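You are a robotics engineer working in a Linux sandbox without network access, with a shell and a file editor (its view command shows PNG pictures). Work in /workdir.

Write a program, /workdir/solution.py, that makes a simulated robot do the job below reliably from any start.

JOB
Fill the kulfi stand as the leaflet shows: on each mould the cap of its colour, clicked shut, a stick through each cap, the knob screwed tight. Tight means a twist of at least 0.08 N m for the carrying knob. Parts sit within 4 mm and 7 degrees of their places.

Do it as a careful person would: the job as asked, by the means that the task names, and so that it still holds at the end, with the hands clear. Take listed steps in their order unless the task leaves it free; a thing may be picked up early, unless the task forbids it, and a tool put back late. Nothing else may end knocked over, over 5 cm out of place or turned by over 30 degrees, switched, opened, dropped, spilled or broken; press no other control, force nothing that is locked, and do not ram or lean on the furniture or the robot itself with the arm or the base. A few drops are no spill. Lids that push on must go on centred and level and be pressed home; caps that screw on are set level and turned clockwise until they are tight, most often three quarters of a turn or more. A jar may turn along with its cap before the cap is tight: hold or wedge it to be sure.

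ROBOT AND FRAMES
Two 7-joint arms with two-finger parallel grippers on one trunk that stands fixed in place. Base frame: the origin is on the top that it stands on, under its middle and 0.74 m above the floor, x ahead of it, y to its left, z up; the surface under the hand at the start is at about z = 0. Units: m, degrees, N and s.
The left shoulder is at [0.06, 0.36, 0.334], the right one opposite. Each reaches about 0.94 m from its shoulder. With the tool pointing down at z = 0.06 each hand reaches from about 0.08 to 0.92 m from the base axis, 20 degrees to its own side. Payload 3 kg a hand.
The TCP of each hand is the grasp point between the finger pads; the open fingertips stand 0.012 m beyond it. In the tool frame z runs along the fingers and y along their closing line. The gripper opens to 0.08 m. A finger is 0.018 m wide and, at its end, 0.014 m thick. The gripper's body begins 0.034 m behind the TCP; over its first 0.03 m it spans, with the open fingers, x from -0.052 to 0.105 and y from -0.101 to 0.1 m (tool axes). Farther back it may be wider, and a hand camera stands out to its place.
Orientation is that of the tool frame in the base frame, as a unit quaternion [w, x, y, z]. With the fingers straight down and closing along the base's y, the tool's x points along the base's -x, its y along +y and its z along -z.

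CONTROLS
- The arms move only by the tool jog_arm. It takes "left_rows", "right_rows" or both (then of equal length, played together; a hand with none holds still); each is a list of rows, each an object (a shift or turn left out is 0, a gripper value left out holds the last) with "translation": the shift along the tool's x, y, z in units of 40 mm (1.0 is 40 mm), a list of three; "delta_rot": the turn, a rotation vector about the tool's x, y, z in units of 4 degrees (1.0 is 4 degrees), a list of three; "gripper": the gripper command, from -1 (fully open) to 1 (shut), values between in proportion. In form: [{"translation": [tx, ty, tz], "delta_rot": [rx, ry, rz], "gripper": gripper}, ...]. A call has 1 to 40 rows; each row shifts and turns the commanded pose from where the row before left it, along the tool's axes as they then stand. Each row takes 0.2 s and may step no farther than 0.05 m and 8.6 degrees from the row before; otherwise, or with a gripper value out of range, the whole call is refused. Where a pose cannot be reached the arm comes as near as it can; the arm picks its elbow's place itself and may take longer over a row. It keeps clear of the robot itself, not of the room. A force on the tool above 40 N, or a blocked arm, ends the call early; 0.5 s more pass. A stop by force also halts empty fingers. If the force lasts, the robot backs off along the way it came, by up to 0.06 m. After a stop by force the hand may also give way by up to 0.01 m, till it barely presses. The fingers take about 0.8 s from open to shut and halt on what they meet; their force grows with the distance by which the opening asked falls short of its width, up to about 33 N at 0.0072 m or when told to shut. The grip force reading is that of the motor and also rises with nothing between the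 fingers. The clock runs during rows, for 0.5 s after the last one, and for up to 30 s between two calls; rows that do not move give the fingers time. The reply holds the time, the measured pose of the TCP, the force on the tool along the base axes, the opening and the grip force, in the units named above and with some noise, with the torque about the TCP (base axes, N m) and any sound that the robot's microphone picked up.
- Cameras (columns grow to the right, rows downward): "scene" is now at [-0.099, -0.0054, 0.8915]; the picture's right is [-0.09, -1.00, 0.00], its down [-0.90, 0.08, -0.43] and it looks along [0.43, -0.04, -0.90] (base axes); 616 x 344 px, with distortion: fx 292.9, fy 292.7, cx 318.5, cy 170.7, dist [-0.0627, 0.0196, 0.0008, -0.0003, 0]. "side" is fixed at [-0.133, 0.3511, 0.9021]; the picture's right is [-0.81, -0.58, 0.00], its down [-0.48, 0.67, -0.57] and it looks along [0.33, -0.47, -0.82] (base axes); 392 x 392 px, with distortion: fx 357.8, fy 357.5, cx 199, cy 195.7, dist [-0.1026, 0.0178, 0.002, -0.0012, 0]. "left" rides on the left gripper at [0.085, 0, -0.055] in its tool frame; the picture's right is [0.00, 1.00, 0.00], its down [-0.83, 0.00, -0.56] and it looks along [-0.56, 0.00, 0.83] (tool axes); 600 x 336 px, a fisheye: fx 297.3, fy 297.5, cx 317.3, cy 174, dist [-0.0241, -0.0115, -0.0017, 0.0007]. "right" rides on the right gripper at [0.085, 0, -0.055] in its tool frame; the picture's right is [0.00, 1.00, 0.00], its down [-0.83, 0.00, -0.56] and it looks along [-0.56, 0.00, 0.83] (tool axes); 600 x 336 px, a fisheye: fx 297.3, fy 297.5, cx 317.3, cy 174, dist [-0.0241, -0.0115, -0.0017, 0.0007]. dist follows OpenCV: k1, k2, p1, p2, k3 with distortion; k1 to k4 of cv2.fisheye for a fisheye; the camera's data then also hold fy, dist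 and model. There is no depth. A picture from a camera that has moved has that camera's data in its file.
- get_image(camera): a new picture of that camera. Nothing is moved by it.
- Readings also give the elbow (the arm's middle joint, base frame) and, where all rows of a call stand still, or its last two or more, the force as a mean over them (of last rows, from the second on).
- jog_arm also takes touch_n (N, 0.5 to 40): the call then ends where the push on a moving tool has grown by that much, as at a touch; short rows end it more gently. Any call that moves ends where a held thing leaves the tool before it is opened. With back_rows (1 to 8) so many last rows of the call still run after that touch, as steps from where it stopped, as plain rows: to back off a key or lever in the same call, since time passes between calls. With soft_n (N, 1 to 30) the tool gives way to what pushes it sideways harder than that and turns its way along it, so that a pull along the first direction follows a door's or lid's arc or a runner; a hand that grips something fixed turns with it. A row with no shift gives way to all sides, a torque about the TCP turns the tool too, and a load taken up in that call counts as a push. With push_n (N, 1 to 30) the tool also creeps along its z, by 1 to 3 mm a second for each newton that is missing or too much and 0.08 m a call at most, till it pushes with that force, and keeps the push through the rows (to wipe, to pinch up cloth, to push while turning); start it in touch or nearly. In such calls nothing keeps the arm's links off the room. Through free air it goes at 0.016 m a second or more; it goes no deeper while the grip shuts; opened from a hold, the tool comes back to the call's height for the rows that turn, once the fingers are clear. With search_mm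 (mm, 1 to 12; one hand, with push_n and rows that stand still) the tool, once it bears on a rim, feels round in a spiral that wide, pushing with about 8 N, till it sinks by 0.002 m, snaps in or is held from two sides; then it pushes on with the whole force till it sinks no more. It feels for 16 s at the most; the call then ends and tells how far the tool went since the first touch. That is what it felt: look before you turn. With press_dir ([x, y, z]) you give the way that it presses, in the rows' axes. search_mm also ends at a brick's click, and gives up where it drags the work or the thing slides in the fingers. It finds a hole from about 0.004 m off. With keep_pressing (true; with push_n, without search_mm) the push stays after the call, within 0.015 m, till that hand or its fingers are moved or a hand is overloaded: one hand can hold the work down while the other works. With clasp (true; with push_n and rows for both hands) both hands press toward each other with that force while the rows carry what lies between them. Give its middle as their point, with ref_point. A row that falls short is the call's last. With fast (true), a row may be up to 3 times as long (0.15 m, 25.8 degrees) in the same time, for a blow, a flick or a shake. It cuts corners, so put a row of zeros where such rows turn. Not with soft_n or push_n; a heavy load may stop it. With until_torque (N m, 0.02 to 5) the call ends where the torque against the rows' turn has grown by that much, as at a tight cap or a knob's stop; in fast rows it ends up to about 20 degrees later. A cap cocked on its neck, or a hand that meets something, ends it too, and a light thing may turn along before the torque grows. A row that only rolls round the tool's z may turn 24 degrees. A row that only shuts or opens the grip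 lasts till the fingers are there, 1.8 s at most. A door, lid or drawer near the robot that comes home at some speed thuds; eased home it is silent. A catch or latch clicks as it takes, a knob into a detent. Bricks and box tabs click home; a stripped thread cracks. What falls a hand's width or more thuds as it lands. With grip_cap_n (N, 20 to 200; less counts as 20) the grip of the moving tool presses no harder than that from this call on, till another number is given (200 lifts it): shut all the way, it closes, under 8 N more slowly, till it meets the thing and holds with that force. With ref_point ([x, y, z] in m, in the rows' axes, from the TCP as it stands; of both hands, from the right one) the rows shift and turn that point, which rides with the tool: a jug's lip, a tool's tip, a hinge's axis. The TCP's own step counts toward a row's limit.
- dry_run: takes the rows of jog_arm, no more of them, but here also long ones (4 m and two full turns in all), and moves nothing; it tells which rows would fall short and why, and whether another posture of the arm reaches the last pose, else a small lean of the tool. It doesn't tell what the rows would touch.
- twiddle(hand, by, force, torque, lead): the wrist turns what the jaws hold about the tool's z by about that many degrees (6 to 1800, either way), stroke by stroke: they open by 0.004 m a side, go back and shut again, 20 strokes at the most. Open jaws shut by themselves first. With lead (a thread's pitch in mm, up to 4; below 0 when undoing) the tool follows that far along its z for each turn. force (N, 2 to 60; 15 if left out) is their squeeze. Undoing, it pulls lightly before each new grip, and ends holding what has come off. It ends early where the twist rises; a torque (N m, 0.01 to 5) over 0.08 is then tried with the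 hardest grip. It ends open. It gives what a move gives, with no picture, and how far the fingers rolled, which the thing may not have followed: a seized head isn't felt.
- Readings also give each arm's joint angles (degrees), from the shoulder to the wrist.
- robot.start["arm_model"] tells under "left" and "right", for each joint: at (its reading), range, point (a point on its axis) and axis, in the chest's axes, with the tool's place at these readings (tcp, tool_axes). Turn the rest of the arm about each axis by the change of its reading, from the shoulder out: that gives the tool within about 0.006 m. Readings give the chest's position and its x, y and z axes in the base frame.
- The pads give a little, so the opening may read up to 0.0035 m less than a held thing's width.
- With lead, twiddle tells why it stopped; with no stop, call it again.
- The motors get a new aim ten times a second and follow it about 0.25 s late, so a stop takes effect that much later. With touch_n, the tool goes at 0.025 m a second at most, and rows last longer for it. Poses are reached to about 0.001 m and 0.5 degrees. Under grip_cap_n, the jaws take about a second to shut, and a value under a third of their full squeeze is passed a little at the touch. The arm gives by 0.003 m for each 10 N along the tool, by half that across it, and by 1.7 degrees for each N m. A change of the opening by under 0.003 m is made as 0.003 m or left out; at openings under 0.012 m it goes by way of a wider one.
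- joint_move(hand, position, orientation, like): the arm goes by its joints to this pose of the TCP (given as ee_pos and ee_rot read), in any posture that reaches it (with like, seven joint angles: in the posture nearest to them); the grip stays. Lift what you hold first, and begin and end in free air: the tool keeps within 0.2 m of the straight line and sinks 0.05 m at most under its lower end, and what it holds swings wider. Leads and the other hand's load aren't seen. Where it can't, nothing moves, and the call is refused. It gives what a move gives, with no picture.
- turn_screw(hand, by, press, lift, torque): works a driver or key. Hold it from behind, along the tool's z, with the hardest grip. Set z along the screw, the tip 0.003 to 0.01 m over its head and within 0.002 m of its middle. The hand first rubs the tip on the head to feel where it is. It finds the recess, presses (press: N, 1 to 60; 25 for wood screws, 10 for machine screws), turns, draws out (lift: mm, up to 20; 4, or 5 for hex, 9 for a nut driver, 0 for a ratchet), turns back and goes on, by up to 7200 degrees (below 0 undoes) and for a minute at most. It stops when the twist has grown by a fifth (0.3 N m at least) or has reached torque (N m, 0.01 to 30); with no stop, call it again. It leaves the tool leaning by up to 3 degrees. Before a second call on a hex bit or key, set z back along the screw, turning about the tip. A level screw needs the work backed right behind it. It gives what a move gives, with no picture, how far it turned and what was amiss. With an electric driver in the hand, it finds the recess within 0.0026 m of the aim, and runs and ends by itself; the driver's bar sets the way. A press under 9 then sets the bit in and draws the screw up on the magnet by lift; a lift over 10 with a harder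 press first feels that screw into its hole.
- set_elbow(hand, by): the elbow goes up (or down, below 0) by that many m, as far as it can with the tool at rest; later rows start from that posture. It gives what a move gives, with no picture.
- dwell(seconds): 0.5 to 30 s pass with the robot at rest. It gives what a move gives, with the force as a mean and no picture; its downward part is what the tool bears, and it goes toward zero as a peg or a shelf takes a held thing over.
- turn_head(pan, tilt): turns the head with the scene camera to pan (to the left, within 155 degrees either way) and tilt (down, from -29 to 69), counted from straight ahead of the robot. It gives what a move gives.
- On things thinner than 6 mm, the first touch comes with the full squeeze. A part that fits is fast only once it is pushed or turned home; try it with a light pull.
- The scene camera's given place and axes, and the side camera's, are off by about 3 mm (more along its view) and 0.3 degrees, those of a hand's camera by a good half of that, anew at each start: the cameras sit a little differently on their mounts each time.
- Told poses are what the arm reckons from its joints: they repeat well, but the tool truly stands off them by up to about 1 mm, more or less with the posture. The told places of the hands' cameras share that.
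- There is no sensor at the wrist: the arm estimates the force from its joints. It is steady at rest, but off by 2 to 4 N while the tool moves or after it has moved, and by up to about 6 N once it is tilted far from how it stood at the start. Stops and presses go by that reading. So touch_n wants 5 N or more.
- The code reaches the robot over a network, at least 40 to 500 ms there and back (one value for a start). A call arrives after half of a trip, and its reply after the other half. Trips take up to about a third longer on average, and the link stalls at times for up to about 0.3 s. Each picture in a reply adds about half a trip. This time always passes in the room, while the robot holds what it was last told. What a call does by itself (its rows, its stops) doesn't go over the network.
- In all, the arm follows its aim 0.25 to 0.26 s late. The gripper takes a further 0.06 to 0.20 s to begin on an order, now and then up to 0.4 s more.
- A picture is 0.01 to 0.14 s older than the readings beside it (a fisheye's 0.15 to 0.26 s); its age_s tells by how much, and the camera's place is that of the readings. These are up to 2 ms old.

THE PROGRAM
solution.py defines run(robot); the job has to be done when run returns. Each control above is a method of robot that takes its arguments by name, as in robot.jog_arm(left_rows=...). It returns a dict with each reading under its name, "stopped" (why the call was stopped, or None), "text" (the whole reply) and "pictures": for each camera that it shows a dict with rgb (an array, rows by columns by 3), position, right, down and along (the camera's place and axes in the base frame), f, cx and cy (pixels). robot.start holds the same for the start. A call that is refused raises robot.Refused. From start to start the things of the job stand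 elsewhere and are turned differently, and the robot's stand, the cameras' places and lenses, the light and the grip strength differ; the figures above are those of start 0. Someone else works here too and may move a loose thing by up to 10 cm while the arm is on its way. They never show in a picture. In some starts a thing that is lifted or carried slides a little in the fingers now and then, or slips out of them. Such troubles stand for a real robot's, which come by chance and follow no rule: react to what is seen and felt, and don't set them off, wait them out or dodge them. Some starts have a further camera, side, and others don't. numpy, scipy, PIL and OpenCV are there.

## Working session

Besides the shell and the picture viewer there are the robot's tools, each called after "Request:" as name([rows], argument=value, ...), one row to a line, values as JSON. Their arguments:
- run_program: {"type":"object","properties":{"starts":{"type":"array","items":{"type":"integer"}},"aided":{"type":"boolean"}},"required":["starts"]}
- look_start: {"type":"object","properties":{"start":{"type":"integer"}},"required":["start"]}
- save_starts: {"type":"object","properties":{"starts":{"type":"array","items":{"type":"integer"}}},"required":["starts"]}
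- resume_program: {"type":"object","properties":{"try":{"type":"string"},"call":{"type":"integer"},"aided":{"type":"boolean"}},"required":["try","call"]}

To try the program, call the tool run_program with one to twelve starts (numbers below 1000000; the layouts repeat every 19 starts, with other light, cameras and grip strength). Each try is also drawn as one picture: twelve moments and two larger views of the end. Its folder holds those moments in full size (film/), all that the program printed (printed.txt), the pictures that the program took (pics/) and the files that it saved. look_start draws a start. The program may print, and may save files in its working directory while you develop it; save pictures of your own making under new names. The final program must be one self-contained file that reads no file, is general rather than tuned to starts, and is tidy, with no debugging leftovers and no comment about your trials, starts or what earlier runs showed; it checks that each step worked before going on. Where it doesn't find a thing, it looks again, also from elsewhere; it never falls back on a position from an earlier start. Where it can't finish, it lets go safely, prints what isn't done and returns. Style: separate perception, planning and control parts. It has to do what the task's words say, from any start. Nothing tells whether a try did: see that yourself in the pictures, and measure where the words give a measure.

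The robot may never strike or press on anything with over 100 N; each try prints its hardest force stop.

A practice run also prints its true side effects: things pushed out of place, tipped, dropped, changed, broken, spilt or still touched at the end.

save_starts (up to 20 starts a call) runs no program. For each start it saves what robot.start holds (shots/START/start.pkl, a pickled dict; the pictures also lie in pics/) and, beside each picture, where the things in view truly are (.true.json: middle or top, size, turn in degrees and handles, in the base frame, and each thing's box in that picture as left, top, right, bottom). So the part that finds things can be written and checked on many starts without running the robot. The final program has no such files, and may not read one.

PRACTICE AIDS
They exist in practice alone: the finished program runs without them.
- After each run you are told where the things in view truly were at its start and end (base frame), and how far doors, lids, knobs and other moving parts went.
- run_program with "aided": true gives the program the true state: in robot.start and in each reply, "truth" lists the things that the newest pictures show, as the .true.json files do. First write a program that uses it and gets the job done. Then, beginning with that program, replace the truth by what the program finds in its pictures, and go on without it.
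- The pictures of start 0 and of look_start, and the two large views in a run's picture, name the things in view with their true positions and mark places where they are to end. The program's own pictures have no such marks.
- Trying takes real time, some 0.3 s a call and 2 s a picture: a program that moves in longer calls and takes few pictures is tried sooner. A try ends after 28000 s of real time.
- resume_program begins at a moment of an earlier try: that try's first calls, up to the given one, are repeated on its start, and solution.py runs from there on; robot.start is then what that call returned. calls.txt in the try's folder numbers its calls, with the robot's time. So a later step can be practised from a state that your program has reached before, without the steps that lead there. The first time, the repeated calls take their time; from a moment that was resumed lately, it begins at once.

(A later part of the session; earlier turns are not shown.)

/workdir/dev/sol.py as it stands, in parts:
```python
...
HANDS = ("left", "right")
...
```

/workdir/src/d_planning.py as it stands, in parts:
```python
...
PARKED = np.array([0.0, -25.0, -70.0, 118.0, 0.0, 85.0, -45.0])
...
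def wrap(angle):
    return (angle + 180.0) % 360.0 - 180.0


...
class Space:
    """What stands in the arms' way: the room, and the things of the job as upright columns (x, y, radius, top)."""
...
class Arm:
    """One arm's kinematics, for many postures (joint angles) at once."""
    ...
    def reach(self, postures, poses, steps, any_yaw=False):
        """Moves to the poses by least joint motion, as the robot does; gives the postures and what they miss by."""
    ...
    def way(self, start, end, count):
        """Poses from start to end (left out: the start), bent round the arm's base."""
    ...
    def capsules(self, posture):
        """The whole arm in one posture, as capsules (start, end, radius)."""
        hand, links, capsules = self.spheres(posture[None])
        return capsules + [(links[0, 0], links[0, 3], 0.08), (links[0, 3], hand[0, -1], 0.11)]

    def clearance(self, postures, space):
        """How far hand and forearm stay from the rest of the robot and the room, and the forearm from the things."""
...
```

```bash
cd /workdir; grep -h "out of reach" runs/015_start3/trace.txt | cut -c150-500; cat > dev/t12.py <<'E'
from vt import *
import re
S=pickle.load(open('shots/0/start.pkl','rb')); A={h[0]:Arm(S['arm_model'][h],np.array(S['chest position'])) for h in HANDS}
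for h,o in('lr','rl'): A[h].neighbours+=A[o].capsules(PARKED)
def parse(f):
    for l in open(f):
        m=re.match(r'(\d+) t(\S+) (\w) (\w+) (.*?)\[(.*?)\] \[(.*?)\] F.*q\[(.*?)\]',l)
        if m: yield int(m[1]),m[3],m[4],np.r_[np.array(m[6].split(),float),np.array(m[7].split(),float)],np.array(m[8].split(','),float)
if __name__=='__main__':
  n=0
  for f in sys.argv[1:]:
    last={}
    for i,h,c,p,q in parse(f):
        if c=='jog' and h in last:
            p0,q0=last[h]; a=A[h]
            if np.abs(p-p0)[:3].max()>0.03:
                best=None
                for k in(0,360,-360):
                    pp=p.copy(); pp[3]=p0[3]+wrap(p[3]-p0[3])+k
                    if abs(pp[3]-p0[3])>300: continue
                    qq=q0[None].copy(); cl=[]
                    for w in a.way(p0[None],pp[None],20): qq,_=a.reach(qq,w,3); cl.append(a.clearance(qq,Space())[0])
                    e=np.abs(qq[0]-q).max()
                    if best is None or e<best[0]: best=(e,qq[0],min(cl))
                n+=1
                if best[0]>7: print(f[5:16],i,h,q0.astype(int),'real',q.astype(int),'pred',best[1].round().astype(int),'gap %.3f'%best[2],p[:3])
        last[h]=(p,q)
  print(n)
E
python3 dev/t12.py runs/01[45]*/trace.txt
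```

```text
ched as far as the arm can: row 2 (row 2: the arm would meet the other arm; short by 0.012 m and 0.0 degrees)']
ched as far as the arm can: row 1 (row 1: the arm would meet the other arm; short by 0.03 m and 0.0 degrees)']
015_start3/ 289 l [ 66  26  12  89 -16  54  40] real [ 52  65  52  52 -57  70  49] pred [ 71  54  10  55 -18  60  38] gap 0.035 [ 0.2782 -0.4335  0.22  ]
015_start3/ 292 l [ 52  65  52  52 -57  70  49] real [ 45  83  82  54 -91  80  54] pred [ 51  67  51  55 -59  66  51] gap 0.045 [ 0.2781 -0.4327  0.1788]
206
```

View /workdir/runs/015_start3/film.png

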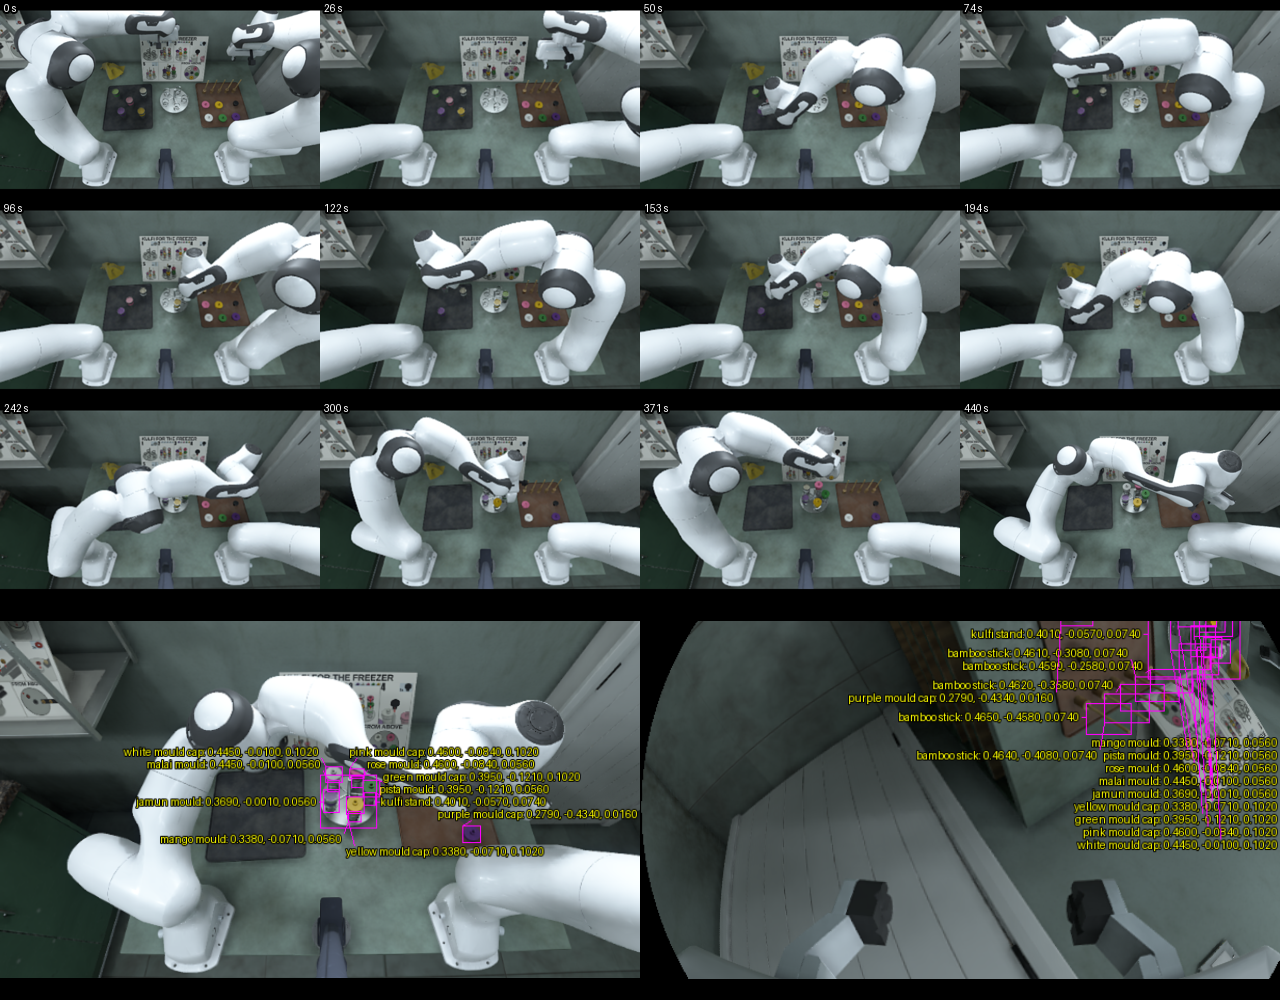

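```bash
cd /workdir; ls; ls src dev runs; cat dev/build.sh; wc -l src/*; cat src/a_model.py src/b_vision.py
```

```text
dev
pics
runs
shots
solution.py
src
start0
dev:
a.png
b.png
build.sh
c1.py
c2.py
cam.py
col.pkl
dims.py
dims2.py
dims3.py
e1.py
e2.py
e3.py
e4.py
e5.py
e6.py
e7.py
fing.py
fing2.py
harness.py
kin.py
logsheet.py
mont.py
mont0.png
mont12.png
mont18.png
mont2.py
mont6.png
mont_left0.png
mont_left12.png
mont_right0.png
mont_right12.png
par0.pkl
sheet.py
sol.py
t1.py
t10.py
t11.py
t12.py
t2.py
t3.py
t4.py
t5.py
t6.py
t7.py
t8.py
t9.py
tab.py
tab2.py
vt.py
xlib.py

runs:
002_start7
003_start0
004_start0
005_start0
006_start0
007_start0
008_start0
009_start0
011_start0
011_start1
011_start10
011_start13
011_start14
011_start18
011_start2
011_start3
011_start4
011_start5
011_start6
011_start7
012_start0
013_start1
014_start1
015_start3
015_start5
015_start9

src:
a_model.py
b_vision.py
c_scene.py
d_planning.py
e_control.py
f_job.py
#!/bin/bash
# usage: build.sh [extra dev files]   (no args: clean final build)
cd /workdir; cat src/[a-z]_*.py "$@" > solution.py; python3 -c "import ast;ast.parse(open('solution.py').read())"
   91 src/a_model.py
  245 src/b_vision.py
  226 src/c_scene.py
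  382 src/d_planning.py
  126 src/e_control.py
  262 src/f_job.py
 1332 total
"""Fills the kulfi stand as its leaflet shows: moulds, caps, knob, sticks.

The parts of this file: the model of the things, perception, planning, control, and the job.
Lengths are in metres and angles in degrees; places are in the base frame unless told otherwise.
"""
from dataclasses import dataclass, replace

import cv2
import numpy as np
from scipy.optimize import linear_sum_assignment
from scipy.spatial.transform import Rotation

# ======================================================================================
# Model: the things of the job and the hand
# ======================================================================================

HANDS = ("left", "right")
UP = np.array([0.0, 0.0, 1.0])

# The leaflet's view from above, counter-clockwise from the ring at the front.
COLOURS = ("yellow", "green", "pink", "white", "purple")


@dataclass(frozen=True)
class Shape:
    """A round solid, as (height, radius) pairs measured from its foot."""
    outline: tuple            # its outer profile, from the bottom up
    circles: tuple            # the rims and colour borders that show in a picture
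    flanks: tuple = ()        # the pieces of the outline whose sides show as straight edges
    bore: tuple = (1.0, 0.0)  # hollow from this height up, within this radius

    @property
    def height(self):
        return self.outline[-1][0]

    @property
    def radius(self):
        return max(r for _, r in self.outline)


MOULD = Shape(outline=((0.0, 0.0125), (0.051, 0.0188), (0.071, 0.021), (0.088, 0.021)),
              circles=((0.088, 0.021), (0.071, 0.021), (0.051, 0.0188), (0.0, 0.0125)),
              flanks=(0, 1, 2), bore=(0.075, 0.0203))
CAP = Shape(outline=((0.0, 0.025), (0.013, 0.025), (0.0131, 0.008), (0.023, 0.008)),
            circles=((0.0, 0.025), (0.013, 0.025), (0.023, 0.008), (0.0131, 0.008), (0.021, 0.0035)),
            flanks=(0, 2), bore=(0.0, 0.0))
KNOB = Shape(outline=((0.0, 0.0075), (0.0179, 0.0075), (0.018, 0.016), (0.030, 0.016)),
             circles=((0.0, 0.0075), (0.018, 0.016), (0.030, 0.016)), flanks=(0, 2))
STICK = Shape(outline=((0.0, 0.003), (0.14, 0.003)), circles=((0.0, 0.003), (0.14, 0.003)), flanks=(0,))
HOLDER = Shape(outline=((0.0, 0.01), (0.029, 0.01)), circles=((0.0, 0.01), (0.029, 0.01)), flanks=(0,))
DISC = Shape(outline=((0.0, 0.092), (0.009, 0.092)), circles=((0.0, 0.092), (0.009, 0.092)))
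RING = Shape(outline=((0.046, 0.0214), (0.054, 0.0214)),
             circles=((0.046, 0.0214), (0.054, 0.0214), (0.046, 0.0178)), bore=(0.0, 0.0178))
CUP = Shape(outline=((0.009, 0.016), (0.017, 0.016)), circles=((0.017, 0.016), (0.017, 0.0137)), bore=(0.0, 0.0137))
POST = Shape(outline=((0.009, 0.006), (0.135, 0.006), (0.1351, 0.003), (0.147, 0.003)),
             circles=((0.135, 0.006), (0.147, 0.003)), flanks=(0, 2))
RING_CIRCLE = 0.064
TRAY_FLOOR = 0.004


@dataclass(frozen=True, eq=False)
class Kind:
    """What the parts of one kind share. Heights are measured from the part's foot."""
    name: str
    shape: Shape
    rim: tuple        # (height, radius) of the circle by which it is found from above
    patch: tuple      # (height, radius) of a circle on which it shows its colour
    tints: dict       # by colour: log(red / green) and log(yellow / blue), against the fingers' grey
    lightness: tuple  # the least and the most, as the log of its ratio to the fingers' grey
    grasp: float      # where the TCP is when it is held
    width: float      # what the jaws read when they hold it
    opening: float    # how far the jaws open round it
    seat: float       # how high its foot stands above the table when it is home


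MOULDS = Kind("mould", MOULD, rim=(0.088, 0.021), patch=(0.088, 0.008), lightness=(-0.4, 1.0),
              tints={"yellow": (0.18, 0.88), "green": (-0.11, 0.40), "pink": (0.30, 0.10),
                     "white": (0.07, 0.15), "purple": (0.28, -0.20)},
              grasp=0.079, width=0.0422, opening=0.064, seat=0.012)
CAPS = Kind("cap", CAP, rim=(0.013, 0.025), patch=(0.013, 0.017), lightness=(-0.6, 1.0),
            tints={"yellow": (0.23, 1.25), "green": (-0.52, 0.32), "pink": (0.59, 0.08),
                   "white": (0.03, 0.05), "purple": (0.43, -0.42)},
            grasp=0.0145, width=0.0496, opening=0.068, seat=0.090)
KNOBS = Kind("knob", KNOB, rim=(0.028, 0.016), patch=(0.030, 0.008), lightness=(-3.0, -0.6),
             tints={"black": (0.0, 0.0)}, grasp=0.0245, width=0.0322, opening=0.054, seat=0.135)
STICKS = Kind("stick", STICK, rim=(0.029, 0.01), patch=(0.1, 0.0), lightness=(-0.8, 1.0),
              tints={"bamboo": (0.2, 0.5)}, grasp=0.134, width=0.0052, opening=0.028, seat=0.016)

# The job's steps in the leaflet's order: a kind of part, and the colour of its place.
STEPS = ([(MOULDS, colour) for colour in COLOURS] + [(CAPS, colour) for colour in COLOURS] + [(KNOBS, "black")]
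         + [(STICKS, colour) for colour in COLOURS])


def unit(v):
    return v / np.maximum(np.linalg.norm(v, axis=-1, keepdims=True), 1e-12)


@dataclass
class Body:
    """A shape at a place: its foot and the direction of its axis."""
    shape: Shape
    foot: np.ndarray
    axis: np.ndarray

    def at(self, height):
        return self.foot + height * self.axis

    def moved(self, motion):
        rot, shift = motion
        return Body(self.shape, rot @ self.foot + shift, rot @ self.axis)

    def contains(self, points, skin=0.0004):
        """Whether the points lie inside the solid by more than the skin."""
        rel = points - self.foot
        height = rel @ self.axis
        radius = np.sqrt(np.maximum((rel ** 2).sum(-1) - height ** 2, 0.0))
        heights, radii = zip(*self.shape.outline)
        hollow = (height > self.shape.bore[0]) & (radius < self.shape.bore[1] + skin)
        return ((height > heights[0] + skin) & (height < heights[-1] - skin)
                & (radius < np.interp(height, heights, radii) - skin) & ~hollow)

    def contour(self, eye, spacing):
        """Points on the body's edges as seen from the eye, and the edges' directions there."""
        rel = eye - self.foot
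        eye_height = rel @ self.axis
        sideways = rel - eye_height * self.axis
        front = unit(sideways + 1e-9)
        side = np.cross(self.axis, front)
        points, tangents = [], []
        for height, radius in self.shape.circles:
            count = int(np.clip(2 * np.pi * radius / spacing, 10, 120))
            angle = np.linspace(0, 2 * np.pi, count, endpoint=False)[:, None]
            points.append(self.at(height) + radius * (np.cos(angle) * front + np.sin(angle) * side))
            tangents.append(np.cos(angle) * side - np.sin(angle) * front)
        for i in self.shape.flanks:
            (low, low_radius), (high, high_radius) = self.shape.outline[i:i + 2]
            slope = (high_radius - low_radius) / (high - low)
            cos = (low_radius + slope * (eye_height - low)) / max(np.linalg.norm(sideways), 1e-6)
            if abs(cos) >= 1:
                continue
            for sin in (-np.sqrt(1 - cos ** 2), np.sqrt(1 - cos ** 2)):
                out = cos * front + sin * side
                start, end = self.at(low) + low_radius * out, self.at(high) + high_radius * out
                seen_length = np.linalg.norm(np.cross(end - start, unit(eye - (start + end) / 2)))
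                count = max(int(seen_length / spacing), 1)
                points.append(start + (end - start) * ((np.arange(count) + 0.5) / count)[:, None])
                tangents.append(np.tile(unit(end - start), (count, 1)))
        return np.vstack(points), np.vstack(tangents)


# ======================================================================================
# Perception: pictures, edges, and the fitting of bodies to them
# ======================================================================================

CAMERA_MOUNT = np.array([0.085, 0.0, -0.055])
CAMERA_AXES = np.array([[0.0, 1.0, 0.0], [-0.8269, 0.0, -0.5624], [-0.5624, 0.0, 0.8269]])
# One finger's corners (x, y beyond the pad's face, z) and the straight edges of its pad, tool axes.
FINGER_CORNERS = np.array([[x, y, z] for x in (-0.0105, 0.0105) for y, z in
                           ((0.0, 0.012), (0.0145, 0.012), (0.0, -0.007), (0.034, -0.022), (0.012, -0.034),
                            (0.034, -0.034))])
PAD_EDGES = np.array([[(0.0088, 0.002, 0.01035), (0.0088, 0.00862, 0.01035)],
                      [(0.0088, 0.00962, 0.00885), (0.0088, 0.00962, -0.00419)],
                      [(0.0068, 0.00761, -0.00569), (-0.0068, 0.00761, -0.00569)],
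                      [(-0.0088, 0.002, -0.00467), (-0.0088, 0.00762, -0.00467)]])
STILL = (np.eye(3), np.zeros(3))
TRIALS = np.random.default_rng(0).standard_normal((1200, 6))


class View:
    """A picture of a hand camera, with the place it was taken from."""

    def __init__(self, picture, tcp, opening, mount):
        self.rgb = np.asarray(picture["rgb"], np.float32)
        self.axes = np.array([picture["right"], picture["down"], picture["along"]], float)
        self.focal = np.array([picture["f"], picture["fy"]], float)
        self.centre = np.array([picture["cx"], picture["cy"]], float)
        self.distortion = np.array(picture["dist"], float)
        self.tcp = np.array(tcp, float)
        self.tool = self.axes.T @ CAMERA_AXES
        self.eye = self.tcp + self.tool @ mount
        self.opening = opening
        smooth = cv2.GaussianBlur(self.rgb, (0, 0), 0.7)
        self.gradient = [cv2.Scharr(smooth, cv2.CV_32F, dx, 1 - dx) / 32 for dx in (1, 0)]
        grain = np.median(np.linalg.norm(self.gradient[0], axis=2))
        self.faint = 1.2 + 1.5 * grain
        self.free = self._free_pixels()

    def _free_pixels(self):
        """Where the picture shows the room: inside the lens's circle and beside the fingers."""
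        free = np.zeros(self.rgb.shape[:2], np.uint8)
        cv2.circle(free, tuple(int(c) for c in self.centre), int(self.focal[0]), 1, -1)
        free[:2], free[-2:], free[:, :2], free[:, -2:] = 0, 0, 0, 0
        for side in (-1, 1):
            corners = (FINGER_CORNERS + [0, self.opening / 2, 0]) * [1, side, 1]
            outline = self.project(self.tcp + corners @ self.tool.T)
            cv2.fillConvexPoly(free, cv2.convexHull(np.round(outline).astype(np.int32)), 0)
        return free.astype(bool)

    def project(self, points):
        local = (points - self.eye) @ self.axes.T
        off_axis = np.hypot(local[..., 0], local[..., 1]) + 1e-12
        angle = np.arctan2(off_axis, local[..., 2])
        bent = angle * np.polyval([*self.distortion[::-1], 1.0], np.minimum(angle, 1.3) ** 2)
        return local[..., :2] * (bent / off_axis)[..., None] * self.focal + self.centre

    def rays(self, pixels):
        flat = (pixels - self.centre) / self.focal
        bent = np.linalg.norm(flat, axis=-1) + 1e-12
        angle = bent
        for _ in range(4):
            angle = bent / np.polyval([*self.distortion[::-1], 1.0], angle ** 2)
        return np.concatenate([flat * (np.sin(angle) / bent)[..., None], np.cos(angle)[..., None]], -1) @ self.axes

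    def on_plane(self, pixels, height):
        rays = self.rays(pixels)
        return self.eye + rays * ((height - self.eye[2]) / np.minimum(rays[..., 2], -1e-3))[..., None]

    def shows(self, points, bodies=()):
        """Which of the points are in the picture and hidden neither by a finger nor by a body."""
        column, row = np.round(self.project(points)).astype(int).T
        seen = self.free[np.clip(row, 0, self.free.shape[0] - 1), np.clip(column, 0, self.free.shape[1] - 1)]
        towards = unit(self.eye - points)
        for body in bodies:
            reach = np.hypot(body.shape.height / 2, body.shape.radius)
            middle = body.at(body.shape.height / 2) - points
            along = (middle * towards).sum(1)
            near = seen & (along > -reach) & (np.linalg.norm(np.cross(middle, towards), axis=1) < reach)
            if near.any():
                steps = np.maximum(along[near, None] + np.arange(-reach, reach, 0.0012), 0.0)
                seen[near] = ~body.contains(points[near, None] + steps[..., None] * towards[near, None]).any(1)
        return seen

    def sample(self, image, pixels):
        pixels = pixels.astype(np.float32)
        return cv2.remap(image, pixels[..., 0], pixels[..., 1], cv2.INTER_LINEAR)

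    def tint(self, points):
        """The colour at the points against the fingers' grey: two log ratios of its channels, and its lightness."""
        fingers = np.array([[0.0088, side * (self.opening / 2 + 0.012), z]
                            for side in (-1, 1) for z in (-0.002, 0.002, 0.005, 0.008)])
        colour, grey = (np.median(self.sample(self.rgb, self.project(p)[None])[0], 0)
                        for p in (points, self.tcp + fingers @ self.tool.T))
        red, green, blue = np.log((colour + 5) / (grey + 5))
        return np.array([red - green, (red + green) / 2 - blue, (red + green + blue) / 3])

    def edges_across(self, pixels, normals, reach, keep=6):
        """The offsets (px) along each normal at which an edge crosses it, and how clear each is (0 to 1)."""
        offsets = np.arange(-reach - 1, reach + 1.01, 0.5)
        along = normals[:, ::-1] * [1, -1]
        line = pixels[:, None] + offsets[:, None] * normals[:, None]
        gx, gy = (sum(self.sample(g, line + k * along[:, None]) for k in (-1, 0, 1)) / 3 for g in self.gradient)
        across = np.linalg.norm(gx * normals[:, None, :1] + gy * normals[:, None, 1:], axis=2)
        lengthwise = np.linalg.norm(gx * along[:, None, :1] + gy * along[:, None, 1:], axis=2)
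        smooth = across[:, :-2] + 2 * across[:, 1:-1] + across[:, 2:]
        before, here, after = smooth[:, :-2], smooth[:, 1:-1], smooth[:, 2:]
        strength = np.maximum(across - 1.5 * lengthwise, 0)[:, 2:-2] * ((here > before) & (here >= after))
        place = offsets[2:-2] + 0.25 * (before - after) / np.minimum(before - 2 * here + after, -1e-6)
        best = np.argsort(-strength, axis=1)[:, :keep]
        strength = np.take_along_axis(strength, best, 1)
        return np.take_along_axis(place, best, 1), strength ** 2 / (strength ** 2 + self.faint ** 2)


def visible_contour(view, bodies, others=()):
    """The edge points of the bodies that the view shows, with the edges' directions."""
    spacing = 3.5 * np.linalg.norm(bodies[0].at(bodies[0].shape.height / 2) - view.eye) / view.focal[0]
    points, tangents = (np.vstack(part) for part in zip(*(body.contour(view.eye, spacing) for body in bodies)))
    seen = view.shows(points, [*bodies, *others])
    return points[seen], tangents[seen]


def image_normals(view, points, tangents):
    pixels = view.project(points)
    along = unit(view.project(points + 1e-5 * tangents) - pixels)
    return pixels, along[:, ::-1] * [1, -1]


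def fit_motion(view, contour, pivot, frame, spread, reach):
    """The rigid motion that lays a contour onto the picture's edges, and the share of it that they bear out.

    contour(motion) gives points and directions. spread tells how far the motion is expected to go: three
    shifts along the frame's axes (m) and three turns about them through the pivot (degrees). The search
    begins reach pixels wide and narrows down.
    """
    scale = np.r_[spread[:3], np.radians(spread[3:])]
    state, motion, support = np.zeros(6), STILL, 0.0
    widths = [w for w in (3.0, 1.6, 0.9) if w <= reach / 3.5] + [0.6, 0.6]
    for width in widths:
        points, tangents = contour(motion)
        if len(points) < 12:
            return motion, 0.0
        pixels, normals = image_normals(view, points, tangents)
        pull = np.stack([((view.project(points + 1e-5 * axis) - pixels) * normals).sum(1) / 1e-5
                         for axis in np.eye(3)], 1)
        lever = points - (motion[0] @ pivot + motion[1])
        jacobian = np.hstack([pull @ frame, np.cross(lever, pull) @ frame]) * scale
        offsets, clarity = view.edges_across(pixels, normals, reach)
        weight = 60.0 / len(points)
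        step = np.zeros(6)
        if width > 0.6:
            stiffness = jacobian.T @ jacobian / len(points) / (0.4 * reach) ** 2 + np.eye(6) / 1.5 ** 2
            trials = np.vstack([step, TRIALS @ np.linalg.cholesky(np.linalg.inv(stiffness)).T * (scale > 0)])
            miss = ((trials @ jacobian.T)[..., None] - offsets).astype(np.float32) / width
            score = (clarity * np.maximum(1 - miss ** 2 / 6, 0) ** 3).max(2).sum(1)
            step = trials[np.argmax(weight * score - 0.5 * ((state + trials) ** 2).sum(1))]
        for _ in range(4):
            miss = offsets - (jacobian @ step)[:, None]
            match = clarity * np.exp(-0.5 * (miss / width) ** 2)
            miss = np.take_along_axis(miss, match.argmax(1)[:, None], 1)[:, 0]
            trust = match.max(1) * weight / width ** 2
            step = step + np.linalg.solve(jacobian.T @ (jacobian * trust[:, None]) + np.eye(6),
                                          jacobian.T @ (trust * miss) - state - step)
        state = state + step
        rot = Rotation.from_rotvec(frame @ (state * scale)[3:]).as_matrix()
        motion = rot, pivot + frame @ (state * scale)[:3] - rot @ pivot
        support, reach = match.max(1).mean(), max(2.5 * width, 2.0)
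    return motion, support


def fit_bodies(view, bodies, spread, reach, others=(), pivot=None, frame=np.eye(3)):
    """Fits bodies that move as one; gives their motion and the share of their contour that is borne out."""
    def contour(motion):
        return visible_contour(view, [body.moved(motion) for body in bodies], others)

    return fit_motion(view, contour, bodies[0].foot if pivot is None else pivot, frame, np.array(spread), reach)


def find_mount(view):
    """Where the camera truly sits in the tool's axes, from where the finger pads show; and the fit's support."""
    share = np.linspace(0, 1, 10)[:, None, None]
    pad = (PAD_EDGES[:, 0] + share * (PAD_EDGES[:, 1] - PAD_EDGES[:, 0])).reshape(-1, 3) + [0, view.opening / 2, 0]
    along = np.tile(unit(PAD_EDGES[:, 1] - PAD_EDGES[:, 0]), (10, 1))
    points = view.tcp + np.vstack([pad, pad * [1, -1, 1]]) @ view.tool.T
    tangents = np.vstack([along, along * [1, -1, 1]]) @ view.tool.T
    (_, shift), support = fit_motion(view, lambda motion: (points + motion[1], tangents), view.tcp, view.tool,
                                     np.array([0.002, 0.002, 0.002, 0, 0, 0]), 20)
    return (view.eye - shift - view.tcp) @ view.tool, support
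```

```bash
cd /workdir; cat src/c_scene.py
```

```text
# ======================================================================================
# Perception: finding the stand and the parts, and keeping track of them
# ======================================================================================

CELL = 0.002
LEAST_SCORE = 0.27
LEAST_SUPPORT = 0.27
GRID = np.stack(np.meshgrid(np.arange(0.04, 0.58, CELL), np.arange(-0.72, 0.72, CELL), indexing="ij"), -1)


def upright(shape, place, height=0.0):
    return Body(shape, np.array([place[0], place[1], height]), UP)


def heading(angle):
    return np.stack([np.cos(np.radians(angle)), np.sin(np.radians(angle))], -1)


def circle(centre, radius, count=16):
    return centre + radius * np.c_[heading(np.arange(count) * 360 / count), np.zeros(count)]


def grid_in(view, height):
    """Where the grid's cells show in the view at this height, and how much the view counts for each."""
    points = np.concatenate([GRID, np.full(GRID.shape[:2] + (1,), height)], -1)
    pixels = view.project(points)
    steepness = unit(view.eye - points)[..., 2]
    return pixels, ((view.sample(view.free.astype(np.float32), pixels) > 0.99) * steepness ** 4).astype(np.float32)


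def rim_votes(views, height, radius):
    """For each cell of the grid, how well the views bear out a level circle round it (0 to 1)."""
    votes, weights = np.zeros((2, *GRID.shape[:2]), np.float32)
    for view in views:
        pixels, weight = grid_in(view, height)
        flat = view.sample(cv2.GaussianBlur(view.rgb, (0, 0), 0.8), pixels)
        gx, gy = (cv2.Scharr(flat, cv2.CV_32F, dy, 1 - dy) / 32 for dy in (0, 1))
        xx, xy, yy = (gx * gx).sum(2), (gx * gy).sum(2), (gy * gy).sum(2)
        own_votes, own_weights = np.zeros((2, *GRID.shape[:2]), np.float32)
        for cos, sin in heading(np.arange(0, 180, 12)).astype(np.float32):
            across = np.maximum(xx * cos * cos + 2 * xy * cos * sin + yy * sin * sin, 0)
            edge = np.maximum(np.sqrt(across) - 1.5 * np.sqrt(np.maximum(xx + yy - across, 0)), 0) ** 2
            both = np.dstack([weight * edge / (edge + (1.5 * view.faint) ** 2), weight]).astype(np.float32)
            for step in (radius / CELL, -radius / CELL):
                shifted = cv2.warpAffine(both, np.array([[1, 0, step * sin], [0, 1, step * cos]]), both.shape[1::-1])
                own_votes += shifted[..., 0] / 30
                own_weights += shifted[..., 1] / 30
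        votes += cv2.dilate(own_votes, np.ones((3, 3)))
        weights += own_weights
    return votes / (weights + 0.2)


def stick_votes(views):
    """For each cell of the grid, how well the views bear out a thin, yellowish, upright rod on it (0 to 1)."""
    votes, weights = np.zeros((2, *GRID.shape[:2]), np.float32)
    for view in views:
        yellow = cv2.GaussianBlur(view.rgb @ np.float32([1, 1, -2]), (0, 0), 1.0)
        ridge = cv2.morphologyEx(yellow, cv2.MORPH_TOPHAT, cv2.getStructuringElement(cv2.MORPH_ELLIPSE, (17, 17)))
        ridge = ridge ** 2 / (ridge ** 2 + 20 ** 2)
        for height in np.linspace(0.05, 0.135, 6):
            pixels, weight = grid_in(view, height)
            votes += weight * view.sample(ridge, pixels) / 6
            weights += weight / 6
    return votes / (weights + 0.2)


def peaks(votes, least, apart, count):
    """The best places on the grid, with their votes."""
    votes, found = cv2.GaussianBlur(votes, (0, 0), 0.8), []
    while len(found) < count and votes.max() > least:
        place = GRID[np.unravel_index(votes.argmax(), votes.shape)]
        found.append((place, float(votes.max())))
        votes = votes * (np.linalg.norm(GRID - place, axis=2) > apart)
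    return found


@dataclass
class Stand:
    """The kulfi stand: its centre on the table, and the direction from there to the yellow mould's ring."""
    centre: np.ndarray
    angle: float

    def bearing(self, colour):
        return self.angle + 72 * COLOURS.index(colour)

    def place(self, colour):
        """The middle of that colour's ring; for any other colour, the post."""
        return self.centre + RING_CIRCLE * heading(self.bearing(colour)) if colour in COLOURS else self.centre

    def bodies(self):
        return ([upright(DISC, self.centre), upright(POST, self.centre)]
                + [upright(shape, self.place(colour)) for colour in COLOURS for shape in (RING, CUP)])

    def moved(self, motion):
        rot, shift = motion
        return Stand(rot[:2, :2] @ self.centre + shift[:2], self.angle + np.degrees(np.arctan2(rot[1, 0], rot[0, 0])))


@dataclass(eq=False)
class Part:
    """A part that is still to be fitted, where it was last seen."""
    kind: Kind
    colour: str
    body: Body

    def bodies(self):
        return [self.body] + [Body(HOLDER, self.body.foot, UP)] * (self.kind is STICKS)


def find_stand(views):
    """The stand, with the ring nearest to the robot taken for the front one; None if the views don't show it."""
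    discs = peaks(rim_votes(views, DISC.height, DISC.radius) * (GRID[..., 0] > 0.15), 0.45, 0.1, 1)
    if not discs:
        return None
    centre, angles = discs[0][0], np.arange(144.0, 216.0)
    cells = np.round((centre + RING_CIRCLE * heading(angles[:, None] + 72 * np.arange(5)) - GRID[0, 0]) / CELL)
    votes = cv2.GaussianBlur(rim_votes(views, RING.height, RING.radius), (0, 0), 1.5)
    return Stand(centre, angles[cv2.remap(votes, *np.float32(cells.T[::-1]), cv2.INTER_LINEAR).sum(0).argmax()])


def patch_of(kind, body):
    """Points at which a part shows its colour."""
    if kind is STICKS:
        return body.at(np.linspace(0.05, 0.13, 9)[:, None])
    return circle(body.at(kind.patch[0]), kind.patch[1])


def colour_likeness(view, kind, points):
    """How like each of the kind's colours the view is at the points (0 to 1)."""
    *tint, lightness = view.tint(points)
    tints = np.array(list(kind.tints.values()))
    depth = np.linalg.norm(tints, axis=1)
    miss = np.linalg.norm(tints - tint, axis=1) / (0.09 + 0.27 * depth)
    off = np.maximum(kind.lightness[0] - 0.7 * depth - lightness, lightness - kind.lightness[1]).clip(0) / 0.2
    return np.exp(-0.5 * (miss ** 2 + off ** 2))


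def find_parts(views, kind, colours, known):
    """The upright parts of a kind and of these colours that the views show, beside the known bodies."""
    votes = rim_votes(views, TRAY_FLOOR - 0.001 + kind.rim[0], kind.rim[1])
    if kind is STICKS:
        votes = np.sqrt(votes * stick_votes(views))
    votes = votes * (GRID[..., 0] < 0.53)
    for body in known:
        votes = votes * (np.linalg.norm(GRID - body.foot[:2], axis=2) > body.shape.radius + kind.rim[1] - 0.005)
    bodies, scores = [], []
    for place, vote in peaks(votes, 0.3, 1.5 * kind.rim[1], 20):
        bodies.append(upright(kind.shape, place, TRAY_FLOOR))
        patch = patch_of(kind, bodies[-1])
        weights = np.array([view.shows(patch, known).all() * unit(view.eye - patch[0])[2] ** 4 for view in views])
        likeness = np.array([colour_likeness(view, kind, patch) for view in views])
        likeness = np.exp(weights @ np.log(likeness + 0.05) / (weights.sum() + 1e-6)) * (weights.sum() > 0.1)
        scores.append(vote * likeness[[list(kind.tints).index(colour) for colour in colours]])
    scores = np.reshape(scores, (len(bodies), len(colours)))
    return [Part(kind, colours[j], bodies[i]) for i, j in zip(*linear_sum_assignment(-scores))
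            if scores[i, j] > LEAST_SCORE]


class Scene:
    """Where the stand and the loose parts were last seen, and what is on the stand."""

    def __init__(self):
        self.stand = None
        self.loose = []
        self.fitted = []   # the steps whose parts are on the stand
        self.vacated = []  # the level places that parts were taken from

    def home(self, kind, colour):
        return upright(kind.shape, self.stand.place(colour), kind.seat)

    def assembly(self):
        return self.stand.bodies() + [self.home(*step) for step in self.fitted] if self.stand else []

    def loose_bodies(self, without=None):
        return [body for part in self.loose if part is not without for body in part.bodies()]

    def candidates(self, kind, colour):
        return [part for part in self.loose if part.kind is kind and (kind is STICKS or part.colour == colour)]

    def take_survey(self, views):
        """Finds the stand and all loose parts anew."""
        stand = find_stand(views)
        if stand and self.stand:
            stand.angle += 72 * round((self.stand.angle - stand.angle) / 72)
        self.stand, self.loose = stand or self.stand, []
        for kind in (CAPS, MOULDS, STICKS, KNOBS):
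            colours = [colour if colour in kind.tints else next(iter(kind.tints))
                       for step_kind, colour in STEPS if step_kind is kind and (kind, colour) not in self.fitted]
            if colours:
                self.loose += find_parts(views, kind, colours, self.assembly() + self.loose_bodies())

    def track_part(self, view, part):
        """Sharpens a loose part's place; tells whether it is still there."""
        others = self.assembly() + self.loose_bodies(without=part)
        motion, support = fit_bodies(view, part.bodies(), [0.003, 0.003, 0.0, 0, 0, 0], 10, others)
        body = part.body.moved(motion)
        likeness = colour_likeness(view, part.kind, patch_of(part.kind, body))
        if support < LEAST_SUPPORT or likeness[list(part.kind.tints).index(part.colour)] < 0.25:
            return False
        part.body = upright(body.shape, body.foot, np.clip(body.foot[2], 0.0, TRAY_FLOOR))
        return True

    def track_stand(self, view, held=()):
        """Sharpens the stand's place; tells whether it is still there."""
        motion, support = fit_bodies(view, self.assembly(), [0.003, 0.003, 0, 0, 0, 3.0], 10,
                                     [*held, *self.loose_bodies()])
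        if support >= LEAST_SUPPORT:
            self.stand = self.stand.moved(motion)
        return support >= LEAST_SUPPORT

    def locate(self, view, body, held=()):
        """Where a body of the assembly truly is, and the fit's support."""
        others = [other for other in self.assembly()
                  if other.shape is not body.shape or np.linalg.norm(other.foot - body.foot) > 0.01]
        motion, support = fit_bodies(view, [body], [0.001, 0.001, 0, 0, 0, 0], 6, [*held, *others])
        return body.moved(motion), support


def track_held(view, body):
    """Where a part now sits between the fingers, having been where body says; None if it can't be made out."""
    fits = [fit_bodies(view, [body], [slide, 0.0004, slide, 0.2, turn, 0], reach, pivot=view.tcp, frame=view.tool)
            for slide, turn, reach in ((0.001, 0.7, 8), (0.004, 5.0, 30))]
    motion, support = fits[1] if fits[1][1] > fits[0][1] + 0.04 else fits[0]
    return body.moved(motion) if support >= LEAST_SUPPORT else None
```

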